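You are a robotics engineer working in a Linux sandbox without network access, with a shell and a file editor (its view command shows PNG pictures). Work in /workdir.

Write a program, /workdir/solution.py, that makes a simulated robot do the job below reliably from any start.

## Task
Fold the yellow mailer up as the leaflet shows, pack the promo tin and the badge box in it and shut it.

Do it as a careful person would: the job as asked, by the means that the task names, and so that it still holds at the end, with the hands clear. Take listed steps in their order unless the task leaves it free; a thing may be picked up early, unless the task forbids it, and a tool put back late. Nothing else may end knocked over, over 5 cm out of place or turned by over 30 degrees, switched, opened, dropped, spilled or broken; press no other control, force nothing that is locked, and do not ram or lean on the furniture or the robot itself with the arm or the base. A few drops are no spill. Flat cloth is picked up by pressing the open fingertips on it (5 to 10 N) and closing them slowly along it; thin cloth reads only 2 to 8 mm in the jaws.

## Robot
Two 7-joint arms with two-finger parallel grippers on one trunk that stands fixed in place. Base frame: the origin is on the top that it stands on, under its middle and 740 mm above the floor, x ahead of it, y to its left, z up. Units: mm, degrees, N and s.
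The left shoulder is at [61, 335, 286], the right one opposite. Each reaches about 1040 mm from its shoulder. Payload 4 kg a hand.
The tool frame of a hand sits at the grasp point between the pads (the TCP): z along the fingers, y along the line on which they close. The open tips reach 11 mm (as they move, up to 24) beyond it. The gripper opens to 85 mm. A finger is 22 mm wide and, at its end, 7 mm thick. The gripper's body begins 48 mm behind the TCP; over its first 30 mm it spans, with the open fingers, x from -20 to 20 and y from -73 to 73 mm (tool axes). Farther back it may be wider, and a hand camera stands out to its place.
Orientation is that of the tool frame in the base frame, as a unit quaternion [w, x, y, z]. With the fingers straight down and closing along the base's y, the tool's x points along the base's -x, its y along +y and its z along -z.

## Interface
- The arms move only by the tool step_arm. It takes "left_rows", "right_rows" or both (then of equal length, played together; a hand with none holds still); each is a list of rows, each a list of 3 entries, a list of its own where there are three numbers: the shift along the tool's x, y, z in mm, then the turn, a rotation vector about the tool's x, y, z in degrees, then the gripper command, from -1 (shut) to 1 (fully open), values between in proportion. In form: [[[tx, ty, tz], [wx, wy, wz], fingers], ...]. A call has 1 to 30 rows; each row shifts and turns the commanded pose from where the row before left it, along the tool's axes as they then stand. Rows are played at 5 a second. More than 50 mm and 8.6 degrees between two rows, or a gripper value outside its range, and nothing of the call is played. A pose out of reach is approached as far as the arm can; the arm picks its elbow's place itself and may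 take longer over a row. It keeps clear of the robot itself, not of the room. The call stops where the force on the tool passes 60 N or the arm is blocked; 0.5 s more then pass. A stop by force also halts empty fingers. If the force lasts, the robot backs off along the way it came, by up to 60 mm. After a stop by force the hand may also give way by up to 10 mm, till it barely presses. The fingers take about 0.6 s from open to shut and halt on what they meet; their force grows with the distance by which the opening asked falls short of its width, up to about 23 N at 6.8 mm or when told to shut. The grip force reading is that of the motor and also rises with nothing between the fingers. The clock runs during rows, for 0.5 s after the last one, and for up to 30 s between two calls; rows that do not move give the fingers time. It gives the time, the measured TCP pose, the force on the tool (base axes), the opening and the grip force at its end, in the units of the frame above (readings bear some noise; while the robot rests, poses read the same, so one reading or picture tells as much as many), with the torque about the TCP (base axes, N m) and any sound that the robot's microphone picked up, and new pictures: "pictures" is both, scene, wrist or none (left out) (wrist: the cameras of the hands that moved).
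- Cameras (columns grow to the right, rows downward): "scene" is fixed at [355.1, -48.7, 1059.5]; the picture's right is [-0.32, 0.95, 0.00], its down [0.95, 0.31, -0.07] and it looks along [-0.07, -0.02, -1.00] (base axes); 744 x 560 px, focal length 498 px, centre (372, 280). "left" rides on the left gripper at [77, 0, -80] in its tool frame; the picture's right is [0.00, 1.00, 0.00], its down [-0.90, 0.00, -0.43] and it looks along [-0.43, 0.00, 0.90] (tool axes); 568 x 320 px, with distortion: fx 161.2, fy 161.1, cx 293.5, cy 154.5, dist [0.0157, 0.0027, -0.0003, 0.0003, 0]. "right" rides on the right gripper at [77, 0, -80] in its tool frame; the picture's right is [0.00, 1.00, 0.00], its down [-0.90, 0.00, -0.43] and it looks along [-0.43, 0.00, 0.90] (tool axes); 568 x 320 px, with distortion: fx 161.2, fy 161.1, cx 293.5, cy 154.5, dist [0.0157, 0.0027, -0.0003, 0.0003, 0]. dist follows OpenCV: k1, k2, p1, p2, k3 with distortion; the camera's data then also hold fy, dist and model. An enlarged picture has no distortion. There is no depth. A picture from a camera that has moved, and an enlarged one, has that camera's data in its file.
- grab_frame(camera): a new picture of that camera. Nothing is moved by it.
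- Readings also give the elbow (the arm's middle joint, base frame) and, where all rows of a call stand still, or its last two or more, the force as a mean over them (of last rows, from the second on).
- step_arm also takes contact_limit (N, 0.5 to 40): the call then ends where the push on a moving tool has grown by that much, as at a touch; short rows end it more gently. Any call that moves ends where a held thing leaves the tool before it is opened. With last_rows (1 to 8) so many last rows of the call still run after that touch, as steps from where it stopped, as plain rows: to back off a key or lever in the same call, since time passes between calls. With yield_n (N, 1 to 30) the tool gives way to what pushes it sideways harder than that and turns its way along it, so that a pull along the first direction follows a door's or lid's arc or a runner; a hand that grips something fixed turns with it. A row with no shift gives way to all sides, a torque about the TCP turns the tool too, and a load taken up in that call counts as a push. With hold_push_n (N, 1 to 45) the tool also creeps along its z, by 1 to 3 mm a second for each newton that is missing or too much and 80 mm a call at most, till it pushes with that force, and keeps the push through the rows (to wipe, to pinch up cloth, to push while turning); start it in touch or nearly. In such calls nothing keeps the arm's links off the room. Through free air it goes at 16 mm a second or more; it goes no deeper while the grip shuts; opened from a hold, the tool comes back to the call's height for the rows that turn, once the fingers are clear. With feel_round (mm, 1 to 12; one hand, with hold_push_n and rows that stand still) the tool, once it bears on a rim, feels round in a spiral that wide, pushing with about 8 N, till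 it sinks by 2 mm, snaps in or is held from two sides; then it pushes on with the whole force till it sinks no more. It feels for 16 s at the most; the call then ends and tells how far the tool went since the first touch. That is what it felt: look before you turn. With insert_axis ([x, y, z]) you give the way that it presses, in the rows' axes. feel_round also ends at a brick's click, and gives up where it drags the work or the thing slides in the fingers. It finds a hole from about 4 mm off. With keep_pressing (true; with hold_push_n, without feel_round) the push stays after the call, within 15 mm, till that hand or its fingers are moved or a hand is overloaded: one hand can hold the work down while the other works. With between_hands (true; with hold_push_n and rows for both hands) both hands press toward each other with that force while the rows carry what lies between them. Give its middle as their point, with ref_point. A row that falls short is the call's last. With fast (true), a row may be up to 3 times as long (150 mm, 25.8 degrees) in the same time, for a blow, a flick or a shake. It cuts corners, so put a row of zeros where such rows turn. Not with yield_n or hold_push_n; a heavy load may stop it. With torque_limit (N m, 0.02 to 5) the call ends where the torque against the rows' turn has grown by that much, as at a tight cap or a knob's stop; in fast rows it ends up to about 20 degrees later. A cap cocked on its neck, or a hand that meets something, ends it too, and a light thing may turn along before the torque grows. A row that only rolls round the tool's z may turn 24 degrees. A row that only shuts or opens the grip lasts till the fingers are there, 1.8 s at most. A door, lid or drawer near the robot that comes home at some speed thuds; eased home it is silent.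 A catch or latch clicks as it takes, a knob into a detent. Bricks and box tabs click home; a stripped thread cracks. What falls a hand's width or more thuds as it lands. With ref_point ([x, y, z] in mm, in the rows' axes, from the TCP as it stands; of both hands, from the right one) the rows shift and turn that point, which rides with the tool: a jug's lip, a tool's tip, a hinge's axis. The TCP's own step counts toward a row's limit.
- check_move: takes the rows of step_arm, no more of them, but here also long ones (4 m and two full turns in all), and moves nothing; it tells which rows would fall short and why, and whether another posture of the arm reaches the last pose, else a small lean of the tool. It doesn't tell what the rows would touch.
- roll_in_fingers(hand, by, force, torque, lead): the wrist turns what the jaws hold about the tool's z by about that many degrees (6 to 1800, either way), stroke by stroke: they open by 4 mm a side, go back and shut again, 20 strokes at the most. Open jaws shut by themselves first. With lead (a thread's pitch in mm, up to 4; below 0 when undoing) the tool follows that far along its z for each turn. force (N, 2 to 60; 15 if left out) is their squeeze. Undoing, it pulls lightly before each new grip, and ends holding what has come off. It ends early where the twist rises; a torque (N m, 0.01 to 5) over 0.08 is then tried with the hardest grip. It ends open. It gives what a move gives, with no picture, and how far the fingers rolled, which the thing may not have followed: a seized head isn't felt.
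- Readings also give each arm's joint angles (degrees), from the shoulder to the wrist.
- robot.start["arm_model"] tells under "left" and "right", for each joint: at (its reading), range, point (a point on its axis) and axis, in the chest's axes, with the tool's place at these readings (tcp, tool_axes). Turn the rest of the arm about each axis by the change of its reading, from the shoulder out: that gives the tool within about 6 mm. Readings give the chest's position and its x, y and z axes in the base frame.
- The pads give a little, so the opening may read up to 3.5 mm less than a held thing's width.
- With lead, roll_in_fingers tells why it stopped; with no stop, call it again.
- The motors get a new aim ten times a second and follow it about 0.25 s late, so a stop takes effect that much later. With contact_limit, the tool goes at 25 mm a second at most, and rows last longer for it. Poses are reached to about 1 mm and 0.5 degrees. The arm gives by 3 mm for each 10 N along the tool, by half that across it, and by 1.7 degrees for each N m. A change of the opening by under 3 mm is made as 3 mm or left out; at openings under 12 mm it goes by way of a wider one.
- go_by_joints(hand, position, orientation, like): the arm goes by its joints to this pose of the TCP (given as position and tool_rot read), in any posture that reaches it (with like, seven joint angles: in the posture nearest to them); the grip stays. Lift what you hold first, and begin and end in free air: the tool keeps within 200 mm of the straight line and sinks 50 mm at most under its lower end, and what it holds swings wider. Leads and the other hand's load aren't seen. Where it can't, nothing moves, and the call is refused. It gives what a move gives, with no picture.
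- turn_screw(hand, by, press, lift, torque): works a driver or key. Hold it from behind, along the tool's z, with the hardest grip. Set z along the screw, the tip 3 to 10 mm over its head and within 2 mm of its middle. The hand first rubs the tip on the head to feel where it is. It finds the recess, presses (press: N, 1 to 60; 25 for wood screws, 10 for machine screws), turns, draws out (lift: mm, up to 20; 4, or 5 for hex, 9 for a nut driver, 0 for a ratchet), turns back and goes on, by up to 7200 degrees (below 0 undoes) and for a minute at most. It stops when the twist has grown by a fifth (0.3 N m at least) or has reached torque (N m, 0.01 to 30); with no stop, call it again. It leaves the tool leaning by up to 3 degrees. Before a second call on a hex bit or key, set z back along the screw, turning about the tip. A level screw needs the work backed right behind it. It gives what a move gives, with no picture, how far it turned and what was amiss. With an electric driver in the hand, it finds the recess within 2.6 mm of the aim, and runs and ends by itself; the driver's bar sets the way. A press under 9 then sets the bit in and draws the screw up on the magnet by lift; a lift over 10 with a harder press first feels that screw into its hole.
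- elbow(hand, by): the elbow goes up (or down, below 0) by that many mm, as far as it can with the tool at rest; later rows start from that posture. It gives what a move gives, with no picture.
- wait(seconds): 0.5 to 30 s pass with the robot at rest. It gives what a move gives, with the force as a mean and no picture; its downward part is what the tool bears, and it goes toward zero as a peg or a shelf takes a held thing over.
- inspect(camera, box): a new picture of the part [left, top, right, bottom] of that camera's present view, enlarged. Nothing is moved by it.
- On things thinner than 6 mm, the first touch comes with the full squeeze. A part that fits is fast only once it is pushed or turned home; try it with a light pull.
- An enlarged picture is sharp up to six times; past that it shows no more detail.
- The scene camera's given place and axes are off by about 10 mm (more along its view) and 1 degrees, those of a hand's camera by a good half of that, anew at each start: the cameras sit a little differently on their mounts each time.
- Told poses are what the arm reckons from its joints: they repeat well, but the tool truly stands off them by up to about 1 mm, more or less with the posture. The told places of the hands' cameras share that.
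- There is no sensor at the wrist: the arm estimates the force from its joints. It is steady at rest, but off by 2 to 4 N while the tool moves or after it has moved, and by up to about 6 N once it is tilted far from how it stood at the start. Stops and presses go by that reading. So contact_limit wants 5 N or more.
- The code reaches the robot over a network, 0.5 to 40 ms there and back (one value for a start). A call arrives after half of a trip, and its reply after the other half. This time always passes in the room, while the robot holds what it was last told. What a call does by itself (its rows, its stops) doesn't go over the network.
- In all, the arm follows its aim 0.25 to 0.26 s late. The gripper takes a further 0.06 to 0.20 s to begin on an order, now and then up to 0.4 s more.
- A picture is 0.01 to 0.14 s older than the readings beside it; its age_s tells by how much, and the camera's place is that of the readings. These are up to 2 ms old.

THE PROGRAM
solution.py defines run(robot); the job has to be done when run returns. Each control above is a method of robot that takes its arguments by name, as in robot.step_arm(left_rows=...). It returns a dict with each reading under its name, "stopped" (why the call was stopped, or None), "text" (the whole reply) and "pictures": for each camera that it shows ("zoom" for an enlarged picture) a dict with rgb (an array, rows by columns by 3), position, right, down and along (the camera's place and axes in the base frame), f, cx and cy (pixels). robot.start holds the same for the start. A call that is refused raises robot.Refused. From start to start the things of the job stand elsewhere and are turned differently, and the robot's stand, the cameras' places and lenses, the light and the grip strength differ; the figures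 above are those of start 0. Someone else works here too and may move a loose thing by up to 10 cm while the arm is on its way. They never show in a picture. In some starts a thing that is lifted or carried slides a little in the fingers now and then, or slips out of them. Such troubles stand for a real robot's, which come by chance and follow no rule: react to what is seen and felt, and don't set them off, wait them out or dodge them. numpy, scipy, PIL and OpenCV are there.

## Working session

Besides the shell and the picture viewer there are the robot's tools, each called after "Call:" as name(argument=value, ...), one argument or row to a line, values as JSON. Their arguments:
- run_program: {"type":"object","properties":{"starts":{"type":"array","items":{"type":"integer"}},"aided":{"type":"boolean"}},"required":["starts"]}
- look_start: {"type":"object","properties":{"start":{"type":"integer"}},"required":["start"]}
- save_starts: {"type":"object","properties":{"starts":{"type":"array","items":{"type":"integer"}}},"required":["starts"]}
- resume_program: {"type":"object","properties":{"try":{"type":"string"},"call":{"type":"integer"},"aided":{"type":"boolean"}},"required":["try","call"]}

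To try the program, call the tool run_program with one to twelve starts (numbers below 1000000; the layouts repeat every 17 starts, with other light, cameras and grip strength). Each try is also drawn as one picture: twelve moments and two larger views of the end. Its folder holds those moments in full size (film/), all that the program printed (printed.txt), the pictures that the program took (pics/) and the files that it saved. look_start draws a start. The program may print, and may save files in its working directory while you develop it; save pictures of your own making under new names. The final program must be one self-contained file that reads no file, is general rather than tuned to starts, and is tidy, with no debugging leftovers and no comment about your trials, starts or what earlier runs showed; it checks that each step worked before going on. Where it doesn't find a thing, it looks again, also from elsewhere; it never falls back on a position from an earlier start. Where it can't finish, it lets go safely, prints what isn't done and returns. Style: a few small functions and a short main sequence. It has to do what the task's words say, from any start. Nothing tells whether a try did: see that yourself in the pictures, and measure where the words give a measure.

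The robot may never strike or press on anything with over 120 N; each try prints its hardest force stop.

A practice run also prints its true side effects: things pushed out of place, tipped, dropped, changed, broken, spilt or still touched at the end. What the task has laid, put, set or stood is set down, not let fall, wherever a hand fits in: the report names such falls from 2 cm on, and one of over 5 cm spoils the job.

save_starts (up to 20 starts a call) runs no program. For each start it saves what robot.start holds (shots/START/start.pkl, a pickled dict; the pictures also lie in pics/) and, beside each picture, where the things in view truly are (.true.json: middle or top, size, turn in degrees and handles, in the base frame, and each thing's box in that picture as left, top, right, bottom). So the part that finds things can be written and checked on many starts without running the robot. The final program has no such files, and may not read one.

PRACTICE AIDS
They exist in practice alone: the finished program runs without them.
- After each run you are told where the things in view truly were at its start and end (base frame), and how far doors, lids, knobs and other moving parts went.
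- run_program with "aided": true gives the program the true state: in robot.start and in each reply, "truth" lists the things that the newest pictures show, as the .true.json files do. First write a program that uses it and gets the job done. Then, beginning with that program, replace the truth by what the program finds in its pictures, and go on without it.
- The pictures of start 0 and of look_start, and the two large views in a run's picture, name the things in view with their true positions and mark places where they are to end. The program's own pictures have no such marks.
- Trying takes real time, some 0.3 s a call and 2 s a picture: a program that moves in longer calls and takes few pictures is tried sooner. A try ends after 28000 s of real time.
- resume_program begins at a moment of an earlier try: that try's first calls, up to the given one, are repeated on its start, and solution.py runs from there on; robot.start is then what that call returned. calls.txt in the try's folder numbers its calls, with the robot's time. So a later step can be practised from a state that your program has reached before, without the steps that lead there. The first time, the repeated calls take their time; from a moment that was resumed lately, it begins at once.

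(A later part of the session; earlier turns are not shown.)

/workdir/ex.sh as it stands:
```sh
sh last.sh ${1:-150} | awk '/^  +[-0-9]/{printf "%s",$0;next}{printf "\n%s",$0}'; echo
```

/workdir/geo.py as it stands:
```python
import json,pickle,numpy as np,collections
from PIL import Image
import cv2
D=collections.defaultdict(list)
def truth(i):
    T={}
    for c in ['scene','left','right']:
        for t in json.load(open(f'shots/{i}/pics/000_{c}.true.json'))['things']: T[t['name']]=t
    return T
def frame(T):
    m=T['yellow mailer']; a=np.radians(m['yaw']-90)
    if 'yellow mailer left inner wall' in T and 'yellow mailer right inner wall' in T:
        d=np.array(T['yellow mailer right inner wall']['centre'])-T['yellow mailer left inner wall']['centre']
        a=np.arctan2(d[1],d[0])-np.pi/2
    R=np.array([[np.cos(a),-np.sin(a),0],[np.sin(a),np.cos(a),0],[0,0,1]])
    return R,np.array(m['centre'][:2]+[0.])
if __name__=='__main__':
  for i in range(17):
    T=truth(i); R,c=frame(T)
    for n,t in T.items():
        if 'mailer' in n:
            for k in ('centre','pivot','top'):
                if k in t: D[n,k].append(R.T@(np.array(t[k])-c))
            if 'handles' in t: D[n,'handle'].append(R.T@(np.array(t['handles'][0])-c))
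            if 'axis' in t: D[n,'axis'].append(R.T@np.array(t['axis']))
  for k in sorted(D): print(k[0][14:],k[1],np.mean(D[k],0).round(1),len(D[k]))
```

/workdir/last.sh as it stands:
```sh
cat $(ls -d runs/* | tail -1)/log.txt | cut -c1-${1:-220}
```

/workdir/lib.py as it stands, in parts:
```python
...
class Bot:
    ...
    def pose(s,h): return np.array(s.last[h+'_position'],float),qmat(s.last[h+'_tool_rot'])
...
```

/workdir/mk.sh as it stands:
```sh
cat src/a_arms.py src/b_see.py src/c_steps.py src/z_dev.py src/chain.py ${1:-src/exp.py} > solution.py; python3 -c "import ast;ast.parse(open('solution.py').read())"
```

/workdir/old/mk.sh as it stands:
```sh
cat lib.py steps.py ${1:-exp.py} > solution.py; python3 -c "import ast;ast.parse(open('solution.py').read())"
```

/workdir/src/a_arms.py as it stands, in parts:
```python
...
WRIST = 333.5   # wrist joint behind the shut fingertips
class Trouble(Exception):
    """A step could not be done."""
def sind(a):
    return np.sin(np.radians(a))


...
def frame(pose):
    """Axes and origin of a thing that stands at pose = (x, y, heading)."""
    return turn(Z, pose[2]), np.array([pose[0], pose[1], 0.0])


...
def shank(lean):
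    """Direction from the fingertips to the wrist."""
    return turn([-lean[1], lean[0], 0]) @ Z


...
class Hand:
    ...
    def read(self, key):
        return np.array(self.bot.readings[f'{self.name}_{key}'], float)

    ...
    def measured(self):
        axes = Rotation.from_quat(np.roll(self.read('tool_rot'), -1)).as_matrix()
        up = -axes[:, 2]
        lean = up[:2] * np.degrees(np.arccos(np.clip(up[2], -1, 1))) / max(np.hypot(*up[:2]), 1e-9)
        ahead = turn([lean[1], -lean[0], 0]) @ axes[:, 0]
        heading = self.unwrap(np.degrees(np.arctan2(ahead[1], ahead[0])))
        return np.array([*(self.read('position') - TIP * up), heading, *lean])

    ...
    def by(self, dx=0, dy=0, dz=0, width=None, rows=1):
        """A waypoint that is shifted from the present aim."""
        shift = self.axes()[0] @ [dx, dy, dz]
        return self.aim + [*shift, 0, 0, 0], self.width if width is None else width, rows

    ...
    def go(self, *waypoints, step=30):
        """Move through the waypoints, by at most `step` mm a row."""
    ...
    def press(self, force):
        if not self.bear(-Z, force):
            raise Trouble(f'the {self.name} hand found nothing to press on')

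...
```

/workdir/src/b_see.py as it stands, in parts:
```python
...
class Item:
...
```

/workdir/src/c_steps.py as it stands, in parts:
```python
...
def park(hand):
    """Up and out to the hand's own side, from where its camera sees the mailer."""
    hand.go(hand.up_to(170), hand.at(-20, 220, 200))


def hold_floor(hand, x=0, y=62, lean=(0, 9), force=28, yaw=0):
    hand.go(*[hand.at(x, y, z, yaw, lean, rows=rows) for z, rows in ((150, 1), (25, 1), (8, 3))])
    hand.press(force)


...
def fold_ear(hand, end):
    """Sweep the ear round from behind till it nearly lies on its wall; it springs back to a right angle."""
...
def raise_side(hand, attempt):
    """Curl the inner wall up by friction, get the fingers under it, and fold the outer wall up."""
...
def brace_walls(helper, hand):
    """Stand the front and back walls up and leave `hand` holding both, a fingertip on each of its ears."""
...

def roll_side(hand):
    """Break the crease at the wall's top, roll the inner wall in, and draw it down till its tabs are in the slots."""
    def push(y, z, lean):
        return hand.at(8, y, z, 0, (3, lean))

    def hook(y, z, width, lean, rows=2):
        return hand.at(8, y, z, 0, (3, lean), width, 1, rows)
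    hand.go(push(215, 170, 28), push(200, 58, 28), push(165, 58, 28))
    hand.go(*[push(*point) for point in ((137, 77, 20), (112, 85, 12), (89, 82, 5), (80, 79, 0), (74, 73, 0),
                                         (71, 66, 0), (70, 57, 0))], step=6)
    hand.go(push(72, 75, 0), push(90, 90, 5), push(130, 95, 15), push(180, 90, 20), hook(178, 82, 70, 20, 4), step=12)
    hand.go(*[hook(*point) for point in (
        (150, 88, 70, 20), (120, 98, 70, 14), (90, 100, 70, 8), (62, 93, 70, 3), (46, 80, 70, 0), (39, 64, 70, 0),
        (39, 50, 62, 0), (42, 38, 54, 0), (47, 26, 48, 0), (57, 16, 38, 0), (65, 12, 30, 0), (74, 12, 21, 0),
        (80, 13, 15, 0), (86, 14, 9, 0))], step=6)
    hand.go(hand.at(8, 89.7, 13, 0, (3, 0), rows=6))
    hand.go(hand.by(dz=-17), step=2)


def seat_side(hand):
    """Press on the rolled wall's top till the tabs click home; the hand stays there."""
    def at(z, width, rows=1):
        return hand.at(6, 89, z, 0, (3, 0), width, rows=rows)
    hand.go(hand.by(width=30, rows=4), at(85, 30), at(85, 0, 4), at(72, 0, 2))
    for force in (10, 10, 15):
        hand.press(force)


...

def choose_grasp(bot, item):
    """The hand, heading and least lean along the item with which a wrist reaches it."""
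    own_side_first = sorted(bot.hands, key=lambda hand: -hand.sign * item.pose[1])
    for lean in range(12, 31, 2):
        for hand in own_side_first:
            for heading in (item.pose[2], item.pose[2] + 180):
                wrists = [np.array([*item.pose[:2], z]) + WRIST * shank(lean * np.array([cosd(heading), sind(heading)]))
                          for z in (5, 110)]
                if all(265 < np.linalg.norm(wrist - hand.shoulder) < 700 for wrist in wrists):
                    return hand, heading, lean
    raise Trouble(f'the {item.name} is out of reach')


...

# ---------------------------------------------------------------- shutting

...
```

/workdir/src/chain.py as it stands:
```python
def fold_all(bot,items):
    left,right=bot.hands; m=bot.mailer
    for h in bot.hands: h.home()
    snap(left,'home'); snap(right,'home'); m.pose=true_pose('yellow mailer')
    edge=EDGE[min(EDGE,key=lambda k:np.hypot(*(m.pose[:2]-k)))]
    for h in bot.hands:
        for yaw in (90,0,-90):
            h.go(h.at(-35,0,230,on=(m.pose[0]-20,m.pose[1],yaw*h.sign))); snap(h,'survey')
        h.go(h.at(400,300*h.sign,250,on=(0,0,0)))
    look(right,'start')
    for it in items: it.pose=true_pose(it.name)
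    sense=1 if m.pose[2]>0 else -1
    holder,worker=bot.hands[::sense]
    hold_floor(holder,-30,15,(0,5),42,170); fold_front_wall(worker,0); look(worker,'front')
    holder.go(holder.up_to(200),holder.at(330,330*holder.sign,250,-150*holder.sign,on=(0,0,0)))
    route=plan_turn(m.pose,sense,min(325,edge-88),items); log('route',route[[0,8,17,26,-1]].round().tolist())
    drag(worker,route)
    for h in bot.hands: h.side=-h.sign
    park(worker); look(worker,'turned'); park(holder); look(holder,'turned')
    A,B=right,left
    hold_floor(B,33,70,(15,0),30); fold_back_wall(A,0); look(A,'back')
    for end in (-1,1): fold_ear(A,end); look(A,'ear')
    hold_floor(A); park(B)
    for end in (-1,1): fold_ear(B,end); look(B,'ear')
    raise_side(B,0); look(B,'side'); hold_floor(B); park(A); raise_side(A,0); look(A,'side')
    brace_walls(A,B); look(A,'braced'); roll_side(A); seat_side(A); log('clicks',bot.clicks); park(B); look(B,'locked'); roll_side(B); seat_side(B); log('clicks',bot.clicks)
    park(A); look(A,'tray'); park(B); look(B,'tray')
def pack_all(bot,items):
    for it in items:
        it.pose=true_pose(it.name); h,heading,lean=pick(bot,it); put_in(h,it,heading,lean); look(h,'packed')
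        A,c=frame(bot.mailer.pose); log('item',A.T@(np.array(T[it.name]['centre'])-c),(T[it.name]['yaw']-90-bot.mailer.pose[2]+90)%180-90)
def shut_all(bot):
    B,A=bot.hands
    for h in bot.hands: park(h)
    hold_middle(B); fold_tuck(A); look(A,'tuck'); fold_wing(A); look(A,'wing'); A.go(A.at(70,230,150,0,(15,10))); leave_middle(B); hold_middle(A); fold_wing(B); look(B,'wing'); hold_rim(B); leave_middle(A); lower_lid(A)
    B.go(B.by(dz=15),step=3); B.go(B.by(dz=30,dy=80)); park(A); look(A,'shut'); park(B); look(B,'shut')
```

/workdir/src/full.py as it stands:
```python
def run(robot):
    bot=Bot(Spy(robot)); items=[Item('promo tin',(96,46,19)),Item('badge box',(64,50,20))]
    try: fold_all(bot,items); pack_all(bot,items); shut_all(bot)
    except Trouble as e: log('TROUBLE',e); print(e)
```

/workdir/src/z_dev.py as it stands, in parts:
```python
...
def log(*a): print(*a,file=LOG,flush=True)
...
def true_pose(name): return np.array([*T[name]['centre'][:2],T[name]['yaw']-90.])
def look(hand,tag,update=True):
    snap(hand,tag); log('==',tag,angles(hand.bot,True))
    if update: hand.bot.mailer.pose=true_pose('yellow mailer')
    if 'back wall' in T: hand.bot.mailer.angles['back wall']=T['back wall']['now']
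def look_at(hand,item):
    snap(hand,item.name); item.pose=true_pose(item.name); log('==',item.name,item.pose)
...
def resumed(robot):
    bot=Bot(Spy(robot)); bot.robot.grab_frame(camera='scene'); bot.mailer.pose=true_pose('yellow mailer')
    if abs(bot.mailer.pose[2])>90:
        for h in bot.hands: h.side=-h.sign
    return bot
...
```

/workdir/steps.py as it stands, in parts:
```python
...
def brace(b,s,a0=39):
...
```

Call:
resume_program(
  try="035_start3",
  call=164,
  aided=true,
)

```text
start 3: the program ran to its end; ended at 429 s after 74 calls; force stops 0; side effects: mailer right roll is still touched; mailer left roll is still touched; picture: runs/041_start3/film.png
truly, at the start (base frame, mm): yellow mailer middle [228.0, -77.0, 2.0], turned 103.0 degrees; promo tin middle [152.0, 239.0, 10.0], turned -137.0 degrees; yellow mailer inside top [224.0, -78.0, 3.0], turned 103.0 degrees; badge box middle [205.0, -372.0, 10.0], turned -47.0 degrees; yellow mailer right front ear middle [288.0, 57.0, 2.0], turned to -0.0 degrees (shut 90.0, open 0.0); yellow mailer front wall middle [316.0, -56.0, 2.0], turned to 0.0 degrees (shut 90.0, open 0.0); yellow mailer left front ear middle [342.0, -169.0, 2.0], turned to -0.0 degrees (shut 90.0, open 0.0); yellow mailer right outer wall middle [199.0, 45.0, 2.0], turned to -0.0 degrees (shut 90.0, open 0.0); yellow mailer right wall top middle [191.0, 79.0, 2.0], turned to 0.0 degrees (shut 90.0, open 0.0); yellow mailer right inner wall middle [183.0, 112.0, 2.0], turned to 0.0 degrees (shut 90.0, open 0.0); yellow mailer left inner wall middle [273.0, -266.0, 2.0], turned to 0.0 degrees (shut 90.0, open 0.0); yellow mailer left outer wall middle [257.0, -198.0, 2.0], turned to -0.0 degrees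 (shut 90.0, open 0.0); yellow mailer left wall top middle [265.0, -232.0, 2.0], turned to 0.0 degrees (shut 90.0, open 0.0); yellow mailer right back ear middle [114.0, 15.0, 2.0], turned to 0.0 degrees (shut 90.0, open 0.0); yellow mailer back wall middle [140.0, -98.0, 2.0], turned to -0.0 degrees (shut 90.0, open 0.0)
truly, at the end (base frame, mm): yellow mailer middle [337.0, -23.0, 2.0], turned -88.0 degrees; promo tin middle [152.0, 239.0, 10.0], turned -137.0 degrees; yellow mailer inside top [341.0, -23.0, 3.0], turned -88.0 degrees; yellow mailer right wall top middle [340.0, -113.0, 64.0], turned to 94.3 degrees (shut 90.0, open 0.0); yellow mailer left wall top middle [334.0, 66.0, 64.0], turned to 94.1 degrees (shut 90.0, open 0.0); yellow mailer right inner wall middle [340.0, -110.0, 33.0], turned to 86.0 degrees (shut 90.0, open 0.0); yellow mailer right outer wall middle [340.0, -116.0, 33.0], turned to 90.4 degrees (shut 90.0, open 0.0); yellow mailer left outer wall middle [333.0, 70.0, 33.0], turned to 90.4 degrees (shut 90.0, open 0.0); yellow mailer left inner wall middle [334.0, 63.0, 33.0], turned to 86.3 degrees (shut 90.0, open 0.0); yellow mailer left front ear middle [301.0, 65.0, 32.0], turned to 90.0 degrees (shut 90.0, open 0.0); yellow mailer right front ear middle [307.0, -114.0, 32.0], turned to 90.0 degrees (shut 90.0, open 0.0); yellow mailer right back ear middle [373.0, -112.0, 32.0], turned to 90.0 degrees (shut 90.0, open 0.0); yellow mailer left back ear middle [367.0, 68.0, 32.0], turned to 90.0 degrees (shut 90.0, open 0.0); yellow mailer right lid wing middle [403.0, -126.0, 123.0], turned to -1.3 degrees (shut 90.0, open 0.0); yellow mailer left lid wing middle [395.0, 84.0, 123.0], turned to -1.4 degrees (shut 90.0, open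 0.0); yellow mailer lid middle [398.0, -21.0, 122.0], turned to -1.3 degrees (shut 90.0, open 0.0)
truly, parts that move: yellow mailer right front ear turns from 90 (shut) to 0 (open) degrees: -0 at the start, -0 to 90.1 on the way, 90 at the end; yellow mailer front wall turns from 90 (shut) to 0 (open) degrees: 0 at the start, 0 to 92.3 on the way, 89 at the end; yellow mailer left front ear turns from 90 (shut) to 0 (open) degrees: -0 at the start, -0 to 90.1 on the way, 90 at the end; yellow mailer right outer wall turns from 90 (shut) to 0 (open) degrees: -0 at the start, -0 to 90.4 on the way, 90.4 at the end; yellow mailer right wall top turns from 90 (shut) to 0 (open) degrees: 0 at the start, 0 to 98.2 on the way, 94.3 at the end; yellow mailer right inner wall turns from 90 (shut) to 0 (open) degrees: 0 at the start, 0 to 109.6 on the way, 86 at the end; yellow mailer left inner wall turns from 90 (shut) to 0 (open) degrees: 0 at the start, 0 to 101.7 on the way, 86.3 at the end; yellow mailer left outer wall turns from 90 (shut) to 0 (open) degrees: -0 at the start, -0 to 90.4 on the way, 90.4 at the end
```

```bash
cd /workdir && sh ex.sh 130 | cut -c1-150
```

```text
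#2 roll2+4 R[8.9 164.4 58.5] F[0.3 1.3 -1.5] (16)  lbe=88 lfe=88 liw=20 low=43 lwt=3 rbe=88 rfe=88 riw=23 row=49
#3 roll2+5 R[8.4 77.5 71.1] F[-0.2 4.0 6.7] (15)  riw=49 rlw=-3 row=90 rwt=41       90.4 41.2 48.9
#4 ease+2 L[-3.1 88.0 47.7] F[-3.2 1.2 8.9] w19.1 (7)  
#5 ease+3 L[-2.9 88.6 48.0] F[-2.6 0.0 7.3] w19.1 (6)  
#6 ease+3 L[-2.2 88.7 48.4] F[-2.1 0.9 4.3] w18.7 (6)  riw=46 rwt=45
#7 ease+3 L[-1.7 88.6 49.1] F[-1.9 1.1 3.5] w18.3 (6)         90.4 46.0 44.8
#8 roll2+7 R[8.4 75.0 61.4] F[-0.9 0.1 6.4] (5)  riw=38 rwt=86       90.3 86.4 37.9
#9 roll2+8 R[8.8 76.2 74.6] F[0.5 0.3 -1.9] (5)  riw=29 row=86 rwt=54       85.5 54.4 28.8
#10 roll2+9 L[-2.9 88.2 47.6] F[-1.0 -0.1 12.7] w19.1          85.3 54.1 28.8
#11 roll2+10 R[8.1 208.2 63.6] F[-0.4 -0.9 -0.4] w71.0 (14)  bw=92 fw=92 lid=-3 riw=24 row=50 rwt=42       49.5 41.6 24.3
#12 roll2+11 R[8.0 96.1 75.5] F[-0.0 1.5 -1.5] w74.9 (13)  riw=27 row=75 rwt=51       74.8 51.4 27.0
#13 roll2+12 R[7.5 82.7 62.2] F[-0.4 0.9 -0.2] w74.9 (13)  riw=31 row=78 rwt=59       78.1 59.4 31.2
#14 roll2+12 R[8.1 76.9 50.3] F[-1.2 0.0 0.4] w74.9 (13)  riw=34 rwt=66       79.9 66.0 34.4
#15 roll2+12 R[7.8 71.7 47.2] F[-0.8 4.9 0.3] w62.8 (14)  riw=41 rwt=69       78.0 69.1 41.1
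#16 roll2+12 R[7.8 70.6 39.6] F[-0.3 5.0 2.8] w56.2 (14)  riw=45 row=83 rwt=74       83.0 73.6 45.4
   ! stopped in row 2 (right hand): the held thing left the tool; the commanded pose is now the measured one 
#18 roll2+12 R[7.2 70.7 31.2] F[-0.2 0.0 0.9] w52.3 (7)  fw=90 row=86 rwt=80       85.8 80.5 47.5
#19 roll2+12 R[7.7 72.9 22.3] F[-0.7 -1.2 0.7] w46.8 (7)  riw=52 rwt=87       87.7 86.9 52.1
#20 roll2+12 R[8.1 77.4 16.6] F[-1.0 -1.2 0.7] w37.8 (7)  row=89 rwt=98       88.8 98.0 51.8
#21 roll2+12 R[7.8 80.2 15.0] F[0.3 -2.3 0.3] w30.4 (7)  riw=59       89.2 98.2 58.9
#22 roll2+12 R[7.4 83.6 15.6] F[-0.5 -4.1 -0.7] w25.0 (8)  riw=68 rwt=94       89.1 94.2 68.0
#23 roll2+12 R[7.8 87.0 17.0] F[-0.5 -2.5 1.7] w17.9 (7)  riw=93 rwt=77 M[0,2,2|0|0]       89.1 77.3 92.7
#24 roll2+12 R[7.6 90.3 16.9] F[-0.6 -2.5 1.6] w10.5 (6)  riw=110 rwt=69       89.9 69.2 109.6
#25 roll2+13 R[7.5 90.6 16.8] F[1.6 -1.4 4.9] w9.4 (6)         90.2 70.8 109.3
#26 ease+2 L[-3.4 87.7 50.4] F[-0.9 1.3 3.9] w17.6 (5)         90.1 70.9 109.2
   !  heard: click, click
#27 roll2+15 R[7.0 90.6 4.0] F[0.3 2.0 20.1] w9.4   riw=100 rwt=80       90.2 80.1 100.2
#28 seat_side+4 R[6.0 89.3 71.4] F[0.1 -0.8 0.6]   
#33 seat_side+6 R[5.8 88.4 66.9] F[1.5 0.3 11.4]  bear True 
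#36 seat_side+6 R[5.8 88.0 65.7] F[1.8 -0.3 21.0]  bear True riw=89 rwt=91
#39 seat_side+6 R[5.7 88.0 65.3] F[2.4 0.6 35.9]  bear True riw=86 rwt=94       90.4 94.1 86.3
#41 park+2 L[-19.5 220.0 197.9] F[-0.3 0.3 1.6] (36)  bw=89
== locked bw=89 fw=88 liw=20 rbe=90 rfe=90 riw=86 row=90 rwt=94
#44 roll2+4 L[8.5 165.0 56.8] F[0.1 2.0 1.7] (36)  lbe=84 liw=30 low=39 lwt=7
#45 roll2+5 L[8.0 76.8 69.4] F[-1.2 3.1 5.8] (35)  lbe=90 liw=35 low=90 lwt=58       90.4 57.8 35.4
#46 roll2+7 L[8.3 74.4 60.1] F[-1.4 0.3 5.9] (36)  liw=33 lwt=93       89.4 93.0 32.7
#47 roll2+8 L[9.0 75.8 72.7] F[-1.7 1.0 -1.0] (36)  liw=24 low=84 lwt=63       84.4 62.6 24.4
#48 roll2+10 L[8.7 208.0 61.3] F[-1.0 -0.0 1.2] w69.8 (36)  liw=20 low=49 lwt=45       49.4 45.2 20.2
#49 roll2+11 L[7.7 95.0 73.9] F[-0.1 1.2 0.4] w73.3 (35)  low=76 lwt=56       75.9 56.2 22.3
#50 roll2+12 L[7.6 82.2 60.3] F[-0.9 2.8 0.7] w76.0 (36)  liw=25 low=80 lwt=63       80.1 63.3 25.2
#51 roll2+12 L[8.2 77.1 48.6] F[-1.4 -0.2 0.9] w76.4 (36)  liw=28 lwt=71       82.0 70.7 28.0
#52 roll2+12 L[7.8 69.6 45.9] F[-0.0 1.3 0.4] w62.4 (35)  liw=31 lwt=77       81.7 76.7 30.6
#53 roll2+12 L[8.2 68.1 38.7] F[-2.1 0.1 0.3] w57.7 (36)  low=85 lwt=83       85.2 83.3 32.7
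#54 roll2+12 L[8.2 70.4 30.2] F[-0.7 -0.0 1.5] w51.5 (36)  liw=40 lwt=88       87.1 88.5 39.6
#55 roll2+12 L[8.5 73.2 21.4] F[-0.6 -0.6 2.4] w46.0 (36)  low=89 lwt=98       88.6 98.0 41.4
#56 roll2+12 L[8.6 77.3 15.1] F[-1.9 -1.7 0.9] w38.2 (36)  liw=52       88.8 98.2 51.9
#57 roll2+12 L[8.5 80.2 14.6] F[-1.9 -2.1 1.2] w29.2 (35)  liw=60       89.0 98.4 59.5
#58 roll2+12 L[8.7 82.4 14.8] F[-2.2 -3.6 0.2] w24.6 (36)  liw=72 lwt=92       89.0 91.7 71.7
#59 roll2+12 L[8.6 85.7 16.0] F[-3.0 -2.4 2.3] w17.6 (35)  liw=94 lwt=76       89.2 76.4 94.1
#60 roll2+12 L[8.8 89.5 15.2] F[-2.0 -1.0 1.7] w9.8 (37)  liw=102       89.7 78.6 101.7
#61 roll2+13 L[8.7 89.5 15.1] F[-1.7 -0.7 3.2] w9.4 (36)  lwt=79       89.7 79.4 101.0
   !  heard: click, click
#62 roll2+15 L[7.6 89.7 4.4] F[-1.1 6.0 24.3] w9.4 (35)         90.0 80.8 99.6
#63 seat_side+4 L[6.5 88.7 70.3] F[-0.8 0.7 0.8] (37)  liw=98
#67 seat_side+6 L[6.6 87.8 66.8] F[-1.2 0.3 11.8] (35) bear True 
#70 seat_side+6 L[6.6 87.6 65.7] F[-1.7 0.2 21.3] (36) bear True liw=88 lwt=91
#74 seat_side+6 L[6.6 87.2 65.3] F[-1.8 1.1 37.3] (35) bear True lwt=94       90.4 94.1 86.3
```

```bash
cd /workdir && python3 - <<'EOF'
s=open('src/c_steps.py').read()
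a=s.index('def roll_side(hand):'); b=s.index('def seat_side(hand):')
s=s[:a]+'''def slacken(brace):
    """Let the braced walls give a little: leaning in, they would be in the way of the side wall's top."""
    height = brace.measured()[2]
    for rise in (3, 1.2, 1.2, 1.2, 1.2, 1.2):
        if brace.measured()[2] < height + 1:
            brace.go(brace.by(dz=rise, rows=2))


def crease_top(hand, brace=None):
    """Stand the outer wall up and break the crease along its top."""
    def at(y, z, lean):
        return hand.at(8, y, z, 0, (3, lean))
    hand.go(at(215, 170, 28), at(200, 58, 28), at(165, 58, 28))
    hand.go(at(137, 77, 20), at(112, 85, 12), at(89, 82, 5), at(82, 79, 0), at(79, 74, 0), at(77, 69, 0), step=6)
    if brace:
        firm = brace.by()
        slacken(brace)
    hand.go(at(76, 63, 0), at(76, 59, 0), at(76, 75, 0), step=6)
    if brace:
        brace.go(firm, step=2)
    hand.go(at(90, 90, 5), at(130, 95, 15), at(180, 90, 20), step=12)


def roll_side(hand, brace=None):
    """Roll the inner wall in with one finger, pinch it to the outer wall, and draw its tabs down into the slots."""
    def at(y, z, width, lean, rows=2):
        return hand.at(8, y, z, 0, (3, lean), width, 1, rows)
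    hand.go(at(178, 82, 70, 20, 4), step=12)
    hand.go(*[at(*point) for point in (
        (150, 88, 70, 20), (120, 98, 70, 16), (90, 100, 72, 14), (62, 93, 74, 14), (48, 81, 76, 15), (43, 69, 76, 15),
        (41, 60, 62, 14), (41, 48, 57, 8), (45, 36, 52, 3), (51, 25, 46, 0), (59, 18, 38, 0), (66, 16, 30, 0),
        (74, 16, 21, 0), (80, 16, 15, 0), (85, 16, 10, 0))], step=6)
    hand.go(hand.at(8, 89.7, 16, 0, (3, 0), rows=6))
    if brace:
        slacken(brace)
    hand.go(hand.by(dz=-19), step=2)


'''+s[b:]
open('src/c_steps.py','w').write(s)
s=open('src/chain.py').read()
a=s.index("    hold_floor(A); park(B)"); b=s.index("    park(A); look(A,'tray')")
s=s[:a]+'''    park(B); look(B,'swap'); hold_floor(A)
    for end in (-1,1): fold_ear(B,end); look(B,'ear')
    raise_side(B,0); look(B,'side'); park(A); look(A,'swap'); hold_floor(B,0,45,(0,5)); raise_side(A,0); look(A,'side')
    brace_walls(A,B); look(A,'braced'); crease_top(A,B); roll_side(A,B); seat_side(A); log('clicks',bot.clicks); park(B); look(B,'locked'); crease_top(B); roll_side(B); seat_side(B); log('clicks',bot.clicks)
'''+s[b:]
open('src/chain.py','w').write(s)
EOF
sh mk.sh src/full.py
```

```text
(no output)
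```

Call:
run_program(
  starts=[3],
  aided=true,
)

```text
start 3: the program ran to its end; ended at 441 s after 242 calls; force stops 0; side effects: none; picture: runs/042_start3/film.png
truly, at the start (base frame, mm): yellow mailer middle [228.0, -77.0, 2.0], turned 103.0 degrees; promo tin middle [152.0, 239.0, 10.0], turned -137.0 degrees; yellow mailer inside top [224.0, -78.0, 3.0], turned 103.0 degrees; badge box middle [205.0, -372.0, 10.0], turned -47.0 degrees; yellow mailer right front ear middle [288.0, 57.0, 2.0], turned to -0.0 degrees (shut 90.0, open 0.0); yellow mailer front wall middle [316.0, -56.0, 2.0], turned to 0.0 degrees (shut 90.0, open 0.0); yellow mailer left front ear middle [342.0, -169.0, 2.0], turned to -0.0 degrees (shut 90.0, open 0.0); yellow mailer right outer wall middle [199.0, 45.0, 2.0], turned to -0.0 degrees (shut 90.0, open 0.0); yellow mailer right wall top middle [191.0, 79.0, 2.0], turned to 0.0 degrees (shut 90.0, open 0.0); yellow mailer right inner wall middle [183.0, 112.0, 2.0], turned to 0.0 degrees (shut 90.0, open 0.0); yellow mailer left inner wall middle [273.0, -266.0, 2.0], turned to 0.0 degrees (shut 90.0, open 0.0); yellow mailer left outer wall middle [257.0, -198.0, 2.0], turned to -0.0 degrees (shut 90.0, open 0.0); yellow mailer left wall top middle [265.0, -232.0, 2.0], turned to 0.0 degrees (shut 90.0, open 0.0); yellow mailer right back ear middle [114.0, 15.0, 2.0], turned to 0.0 degrees (shut 90.0, open 0.0); yellow mailer back wall middle [140.0, -98.0, 2.0], turned to -0.0 degrees (shut 90.0, open 0.0)
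truly, at the end (base frame, mm): yellow mailer middle [328.0, -21.0, 2.0], turned -88.0 degrees; promo tin middle [152.0, 239.0, 10.0], turned -137.0 degrees; yellow mailer inside top [332.0, -20.0, 3.0], turned -88.0 degrees; badge box middle [205.0, -372.0, 10.0], turned -47.0 degrees; yellow mailer left lid wing middle [386.0, 87.0, 123.0], turned to -1.4 degrees (shut 90.0, open 0.0); yellow mailer left wall top middle [325.0, 70.0, 64.0], turned to 93.1 degrees (shut 90.0, open 0.0); green patch plug middle [184.0, 369.0, 7.0], turned 90.0 degrees; yellow mailer left outer wall middle [324.0, 73.0, 33.0], turned to 89.6 degrees (shut 90.0, open 0.0); green patch plug middle [184.0, 411.0, 7.0], turned 90.0 degrees; yellow mailer tuck flap middle [392.0, -18.0, 207.0], turned to 0.3 degrees (shut 90.0, open 0.0); green patch lead middle [293.0, 390.0, 3.0]; red patch lead middle [301.0, 490.0, 3.0]; yellow mailer front wall middle [269.0, -23.0, 33.0], turned to 89.4 degrees (shut 90.0, open 0.0); yellow mailer lid middle [390.0, -18.0, 122.0], turned to -1.3 degrees (shut 90.0, open 0.0); red patch plug middle [192.0, 469.0, 7.0], turned 90.0 degrees; red patch plug middle [192.0, 511.0, 7.0], turned 90.0 degrees
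truly, parts that move: yellow mailer right front ear turns from 90 (shut) to 0 (open) degrees: -0 at the start, -0 to 172 on the way, 89.5 at the end; yellow mailer front wall turns from 90 (shut) to 0 (open) degrees: 0 at the start, 0 to 115.5 on the way, 89.4 at the end; yellow mailer left front ear turns from 90 (shut) to 0 (open) degrees: -0 at the start, -0 to 171.7 on the way, 89.5 at the end; yellow mailer right outer wall turns from 90 (shut) to 0 (open) degrees: -0 at the start, -0.1 to 101.9 on the way, 89.6 at the end; yellow mailer right wall top turns from 90 (shut) to 0 (open) degrees: 0 at the start, -0.1 to 94.2 on the way, 93.1 at the end; yellow mailer right inner wall turns from 90 (shut) to 0 (open) degrees: 0 at the start, 0 to 110.8 on the way, 86.2 at the end; yellow mailer left inner wall turns from 90 (shut) to 0 (open) degrees: 0 at the start, 0 to 106.4 on the way, 86.2 at the end; yellow mailer left outer wall turns from 90 (shut) to 0 (open) degrees: -0 at the start, -0.1 to 104.7 on the way, 89.6 at the end
the right hand did not get there: out of reach
```

```bash
cd /workdir; sh last.sh 150 | sed -n '/== side/,$p' | grep -v 'slacken'
```

```text
== side bw=38 fw=50 lbe=84 lfe=87 liw=19 rbe=82 rfe=88
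#127 park+2 R[-19.1 220.1 198.6] F[-0.5 -1.0 -2.7]   
== swap lbe=84 lfe=87 liw=19 low=49 lwt=3 rbe=82 rfe=88
#130 hold_floor+1 L[-0.2 46.1 5.0] F[-0.8 -0.3 0.5]   
#134 hold_floor+2 L[-0.4 46.1 2.8] F[0.5 1.6 27.5]  bear True 
#135 raise_side+3 R[0.7 216.3 2.3] F[0.7 0.1 -0.3] w30.0 (27)  
#138 raise_side+3 R[0.3 216.4 2.0] F[0.9 0.2 5.0] w30.0 (27) bear True 
#146 raise_side+3 R[0.6 207.5 2.1] F[1.9 9.0 5.3] w32.0 (27) bear True 
#147 raise_side+4 R[0.4 180.4 57.9] F[1.7 9.1 7.2] w31.2 (27)  riw=52 rwt=5
#148 raise_side+5 R[0.1 250.7 6.7] F[-0.4 0.7 -0.6] (27)  riw=22 rwt=-0
#149 raise_side+10 R[1.0 187.0 53.5] F[-0.3 2.1 -2.7] (28)  riw=37 row=18 rwt=8
#150 raise_side+11 R[2.0 46.8 88.0] F[-0.5 1.5 0.0] (28)  rbe=105 rfe=108 riw=42 row=102
#151 raise_side+12 R[1.8 166.9 75.8] F[-0.3 0.0 -0.6] (28)  rbe=82 rfe=88 riw=23 row=48 rwt=1
#152 raise_side+13 R[-18.4 220.4 198.4] F[1.0 -0.2 -1.8] (28)  
== side bw=38 fw=51 lbe=84 lfe=87 liw=19 low=49 lwt=3 rbe=82 rfe=88 riw=23 row=48
#156 brace_walls+4 R[81.5 50.2 24.9] F[-0.2 -0.4 0.2] w64.0 (28)  
#157 brace_walls+5 R[59.7 51.4 31.1] F[0.8 2.3 6.0] w3.1 (28)  fw=89
#158 brace_walls+12 L[1.1 48.2 128.2] F[-1.1 0.2 -1.3] (6)  
#160 brace_walls+13 L[-63.5 93.5 71.9] F[-0.8 1.1 -0.6] w17.9 (6)  
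#166 brace_walls+15 L[-64.9 93.4 66.0] F[-0.6 2.0 12.0] w18.7 (5) bear True bw=34
#167 brace_walls+17 L[-8.8 90.5 52.7] F[-0.8 -0.4 6.1] w19.1   lbe=86 rbe=85
#168 brace_walls+19 L[-3.8 89.6 50.0] F[-1.2 2.2 10.8] w18.7 (5)  rbe=88
#172 brace_walls+20 L[-4.6 89.5 48.5] F[-0.4 3.6 23.3] w21.1 (6) bear True bw=92
#173 brace_walls+21 R[61.8 51.2 168.7] F[0.5 -0.1 -2.4] w24.2 (19)  fw=92 lid=-5
#175 park+2 R[-18.5 220.1 197.5] F[0.7 -0.3 -0.5] (19)  
== braced bw=92 fw=92 lbe=89 lfe=88 liw=19 low=47 lwt=3 lid=-5 riw=23
#178 crease_top+4 R[10.2 165.9 55.6] F[0.6 1.4 -1.9] (19)  
#179 crease_top+5 R[10.3 78.5 69.9] F[-0.5 3.9 7.7] (18)  riw=45 row=90 rwt=49
#185 crease_top+9 R[11.0 76.7 73.2] F[1.1 0.3 -0.7] (5)  riw=29 row=83 rwt=59
#186 crease_top+11 L[-3.9 90.1 46.1] F[-0.3 1.8 17.1] w19.9   
#187 crease_top+12 R[10.6 180.7 88.0] F[0.5 -0.1 -1.3] (17)  riw=24 row=49 rwt=43
#188 roll_side+4 R[9.5 209.3 60.8] F[0.4 0.8 0.0] w71.0 (17)  
#190 roll_side+5 R[10.2 89.7 14.5] F[0.0 -4.6 -1.3] w9.4 (16)  riw=111 row=90 rwt=69
#191 roll_side+9 R[10.3 89.8 14.6] F[-0.9 -3.9 -1.6] w9.4 (16)  
#197 roll_side+12 R[9.4 90.4 4.7] F[3.1 1.8 24.3] w9.4   riw=106 rwt=74
#198 seat_side+4 R[9.3 90.3 69.7] F[0.1 0.5 0.1] (5)  
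   !  heard: click, click
#202 seat_side+6 R[8.8 90.1 66.8] F[1.6 0.2 10.1]  bear True riw=99 rwt=80
#206 seat_side+6 R[8.6 89.6 66.2] F[1.4 0.1 20.8]  bear True riw=96 rwt=84
#209 seat_side+6 R[8.6 89.2 65.4] F[1.7 1.0 35.3]  bear True riw=86 rwt=94
clicks 2
#211 park+2 L[-19.4 219.8 198.3] F[-1.3 -0.5 0.0] (35)  bw=89 fw=90 lid=-1
== locked bw=89 fw=90 liw=19 rbe=90 rfe=90 riw=86 row=90 rwt=94
#214 crease_top+4 L[7.6 165.2 56.7] F[-1.4 1.8 1.7] (35)  lbe=85 liw=23
#215 crease_top+5 L[8.2 77.8 69.5] F[-0.1 3.4 6.2] (35)  lbe=90 liw=36 low=90 lwt=57
#216 crease_top+9 L[8.5 76.7 72.7] F[-0.4 0.4 -0.3] (35)  liw=24
#217 crease_top+12 L[9.1 180.0 89.0] F[-1.3 0.6 -0.7] (35)  liw=20 low=50 lwt=44
#218 roll_side+4 L[8.1 208.8 61.5] F[-0.1 0.5 0.0] w70.6 (35)  
#220 roll_side+5 L[8.3 88.2 16.4] F[-0.9 -3.4 4.4] w12.9 (35)  liw=106 low=90 lwt=70
#221 roll_side+9 L[8.4 90.1 15.4] F[-0.3 0.9 4.4] w9.4 (35)  liw=104 lwt=77
   !  heard: click, click
#222 roll_side+12 L[7.2 90.0 3.7] F[0.3 2.0 22.0] w9.4 (35)  liw=100 lwt=80
#223 seat_side+4 L[6.5 89.3 69.8] F[-1.7 0.1 0.8] (35)  
#228 seat_side+6 L[5.9 88.2 66.9] F[-1.5 0.4 11.9] (35) bear True 
#230 seat_side+6 L[6.0 87.7 65.6] F[-0.0 0.7 21.1] (35) bear True liw=89 lwt=90
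#233 seat_side+6 L[6.0 87.8 65.3] F[-0.3 1.1 35.8] (35) bear True liw=86 lwt=94
clicks 4
#234 park+2 R[-17.6 222.1 199.2] F[-0.3 -2.0 -1.2] (36)  
== tray bw=89 fw=89 lbe=90 lfe=90 liw=86 low=90 lwt=94 rwt=93
#237 park+2 L[-19.2 220.5 198.7] F[-1.6 0.1 -0.2]   M[1,-2,2|0|0]
== tray lbe=90 lfe=90 liw=86 low=90 lwt=93 rbe=90 riw=86 row=90 rwt=93 M[1,-2,2|0|0]
#240 stand_by+1 L[-85.7 448.4 299.2] F[-1.0 -0.2 0.6]   
#241 pick+6 R[-18.2 223.5 259.4] F[-0.3 0.3 -2.6]   
   !  right hand out of reach, approached as far as the arm can: row 18 (row 18: the arm would meet the other arm; short by 27.0 mm and 3.0 degrees)
#242 pick+7 R[161.0 -237.4 246.7] F[-1.1 1.0 -1.1] w80.0  TROUBLE 
TROUBLE the right hand did not get there: out of reach
```

```bash
cd /workdir && python3 - <<'EOF'
from geo import *
for i in range(17):
    T=truth(i); m=T['yellow mailer']
    print(i,[round(v) for v in m['centre'][:2]],round(m['yaw']-90),*[(n[:5],[round(v) for v in T[n]['centre'][:2]],round((T[n]['yaw']-90+90)%180-90)) if n in T else None for n in ('promo tin','badge box')], [ (n,[round(v) for v in t['centre']]) for n,t in T.items() if not any(k in n for k in ('mailer','promo','badge','patch'))])
EOF
cat kin.py | head -60
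```

```text
0 [261, -49] -16 ('promo', [220, 252], 25) ('badge', [319, -318], -2) []
1 [256, -76] -5 ('promo', [302, 264], 4) ('badge', [233, -392], -28) []
2 [219, -54] -4 ('promo', [182, 254], -21) ('badge', [271, -344], -36) []
3 [228, -77] 13 ('promo', [152, 239], -47) ('badge', [205, -372], 43) []
4 [285, -117] 27 ('promo', [145, 207], 27) ('badge', [228, -387], 50) []
5 [248, -22] 30 ('promo', [170, 276], 56) ('badge', [253, -335], -1) []
6 [228, -3] -30 ('promo', [242, 349], -34) ('badge', [252, -270], -13) []
7 [266, -89] -14 ('promo', [197, 239], -54) ('badge', [243, -353], 71) []
8 [293, -102] 25 ('promo', [41, 164], 89) ('badge', [287, -382], -47) []
9 [297, -85] 18 ('promo', [273, 237], 2) ('badge', [195, -328], 86) []
10 [258, -135] -23 ('promo', [160, 232], -3) ('badge', [317, -385], -76) []
11 [212, -87] 30 ('promo', [250, 265], 62) ('badge', [204, -335], 53) []
12 [269, -74] 19 ('promo', [254, 222], 49) ('badge', [270, -393], 65) []
13 [236, -40] -37 ('promo', [274, 258], 62) ('badge', [259, -360], 68) []
14 [249, -79] 11 ('promo', [283, 221], -14) ('badge', [229, -380], -35) []
15 [190, -41] -20 ('promo', [229, 286], 77) ('badge', [256, -267], 5) []
16 [259, -62] 36 ('promo', [272, 308], -19) ('badge', [172, -359], 57) []
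import pickle,numpy as np
from scipy.spatial.transform import Rotation as Rot
S=pickle.load(open('/workdir/shots/0/start.pkl','rb')); AM=S['arm_model']; CH=np.array(S['chest position'])
LIM=np.array(AM['left']['range'])
def rodr(a,t):
    K=np.array([[0,-a[2],a[1]],[a[2],0,-a[0]],[-a[1],a[0],0]]); return np.eye(3)+np.sin(t)*K+(1-np.cos(t))*K@K
def fk(h,q):
    m=AM[h]; R=np.eye(3); t=np.zeros(3); P=[];A=[]
    for i in range(7):
        a=np.array(m['axis'][i]); a/=np.linalg.norm(a); p=np.array(m['point'][i])
        P.append(R@p+t+CH); A.append(R@a)
        Q=rodr(a,np.radians(q[i]-m['at'][i])); t=R@(p-Q@p)+t; R=R@Q
    return R@m['tcp']+t+CH,R@np.array(m['tool_axes']).T,np.array(P),np.array(A)
def ik(h,p,R,q0,iters=60):
    q=np.array(q0,float)
    for it in range(iters):
        p1,R1,P,A=fk(h,q)
        e=np.r_[(p-p1)/300,Rot.from_matrix(R@R1.T).as_rotvec()]
        if np.linalg.norm(e)<1e-3 and it>2: break
        J=np.vstack([np.cross(A,p1-P).T/300,A.T]); free=np.ones(7)
        for _ in range(3):
            Jf=J*free; dq=np.degrees(Jf.T@np.linalg.solve(Jf@Jf.T+1e-4*np.eye(6),e))
            bad=((q+dq<LIM[:,0]+1)|(q+dq>LIM[:,1]-1))&(free>0)
            if not bad.any(): break
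            free[bad]=0
        q=np.clip(q+dq*min(1,12/np.abs(dq).max().clip(1e-9)),LIM[:,0]+1,LIM[:,1]-1)
    p1,R1,P,A=fk(h,q)
    return q,np.linalg.norm(p-p1)+np.degrees(np.linalg.norm(Rot.from_matrix(R@R1.T).as_rotvec())),P
QH=[-9,12,-24,100.7,5.3,68.7,-16.6]
if __name__=='__main__':
    from lib import *
    for h,sg in (('left',1),('right',-1)):
        print(h,[v.round(1) for v in fk(h,QH)[:2]][0])
    for tip in ([430,-110,-10],[300,-100,10]):
      for az in (0,-30,-60,-90,-120,180,90,45):
        o=[]
        for l in (30,45,60,75,90):
            q,e,P=ik('right',*topose([*tip,az if az!=180 else 0,l*cosd(az),l*sind(az)]),QH,200); o.append(f"{l}:{'ok' if e<1 else '--'} j6={q[5]:.0f} ez={P[3][2]:.0f}")
        print(tip,az,o)
```

View /workdir/runs/042_start3/film.png

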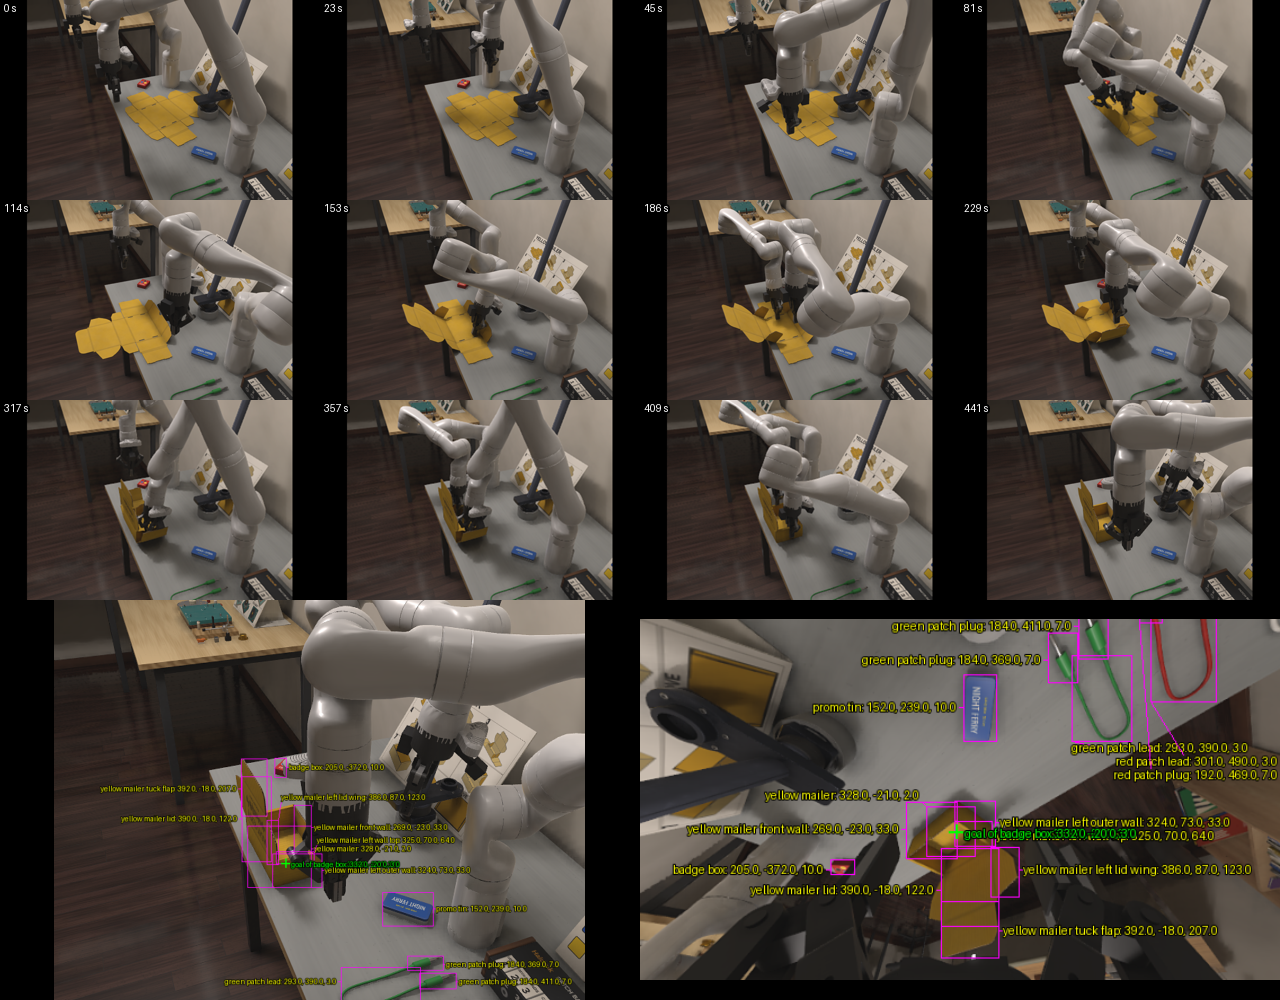

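```bash
cd /workdir && python3 - <<'EOF'
s=open('src/c_steps.py').read()
a=s.index('def choose_grasp('); b=s.index('# ---------------------------------------------------------------- shutting')
s=s[:a]+'''def choose_grasp(hand, item):
    """Heading and lean along the item for a grasp. Only a lean toward the camera (above 0) suits the tray."""
    for lean in (*range(12, 25, 3), *range(-12, -49, -4)):
        for heading in (item.pose[2], item.pose[2] + 180):
            stances = [hand.at(0, 0, z, 0, (lean, 0), on=(*item.pose[:2], heading))[0] for z in (120, 6)]
            if all(262 < np.linalg.norm(stance[:3] + WRIST * shank(stance[4:]) - hand.shoulder) < 700 for stance in stances):
                return heading, lean
    raise Trouble(f'the {item.name} is out of reach')


def pick(hand, item):
    heading, lean = choose_grasp(hand, item)

    def at(z, width=80, rows=1):
        return hand.at(0, 0, z, 0, (lean, 0), width, rows=rows, on=(*item.pose[:2], heading))
    hand.go(at(170), at(110))
    look_at(hand, item)
    low = 4 + 11 * sind(abs(lean))
    hand.go(at(45), at(low + 5, rows=3), at(low, item.size[1] + 12, 3))
    hand.go(hand.by(width=0, rows=5))
    hand.go(hand.by(dz=35), step=10)
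    return lean


def carry(hand, lean):
    """Bring what the hand holds, low over the table, to the side of the tray."""
    start, end = hand.aim[[0, 1, 3]], hand.at(20, 230, 0)[0][[0, 1, 3]]
    way = [start + (end - start) * [min(1, 3 * k), min(1, 3 * k), k] for k in np.linspace(0, 1, 19)[1:]]
    hand.go(*[hand.at(0, 0, 42, 0, (lean, 0), on=pose) for pose in way], step=15)


def set_down(hand, item):
    hand.go(hand.by(dz=16 - hand.aim[2]), step=10)
    hand.press(4)
    hand.go(hand.by(dz=1.5, width=item.size[1] + 8, rows=5))


def put_in(hand, item, lean):
    """Set the item down near the tray's middle, where the hand fits, then shove it toward its side."""
    size = item.size[1]

    def at(x, y, z, width=0, tilt=0, rows=1):
        return hand.at(x, y, z, 0, (lean, -tilt), width, int(tilt > 0), rows)
    hand.go(at(20, 160, 60), at(20, 150, 88), at(15, 19, 88), at(-3, 19, 86), step=12)
    set_down(hand, item)
    hand.go(at(-3, 17 - size / 2, 9, size + 10, 26, 4), at(-3, 69 - size, 9, size + 10, 26), step=5)
    hand.go(at(-3, 62 - size, 30, size + 10, 26, 2), at(20, 0, 110, size + 10))
    hand.go(at(50, 100, 170), hand.at(-20, 220, 200))


'''+s[b:]
open('src/c_steps.py','w').write(s)
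s=open('src/chain.py').read()
a=s.index("def pack_all"); b=s.index("def shut_all")
s=s[:a]+'''def pack_all(bot,items):
    for h,it in zip(bot.hands,items):
        while True:
            it.pose=true_pose(it.name); lean=pick(h,it); log('lean',lean); carry(h,lean)
            if lean>0: break
            set_down(h,it); h.go(h.by(width=80,rows=3),h.by(dz=150,width=80)); look_at(h,it)
        put_in(h,it,lean); look(h,'packed')
        A,c=frame(bot.mailer.pose); log('item',A.T@(np.array(T[it.name]['centre'])-c),(T[it.name]['yaw']-90-bot.mailer.pose[2]+90)%180-90)
'''+s[b:]
open('src/chain.py','w').write(s)
EOF
cat > src/exp.py <<'EOF'
def run(robot):
    bot=resumed(robot); items=[Item('promo tin',(96,46,19)),Item('badge box',(64,50,20))]
    try: pack_all(bot,items); shut_all(bot)
    except Trouble as e: log('TROUBLE',e); print(e)
EOF
sh mk.sh
```

```text
(no output)
```

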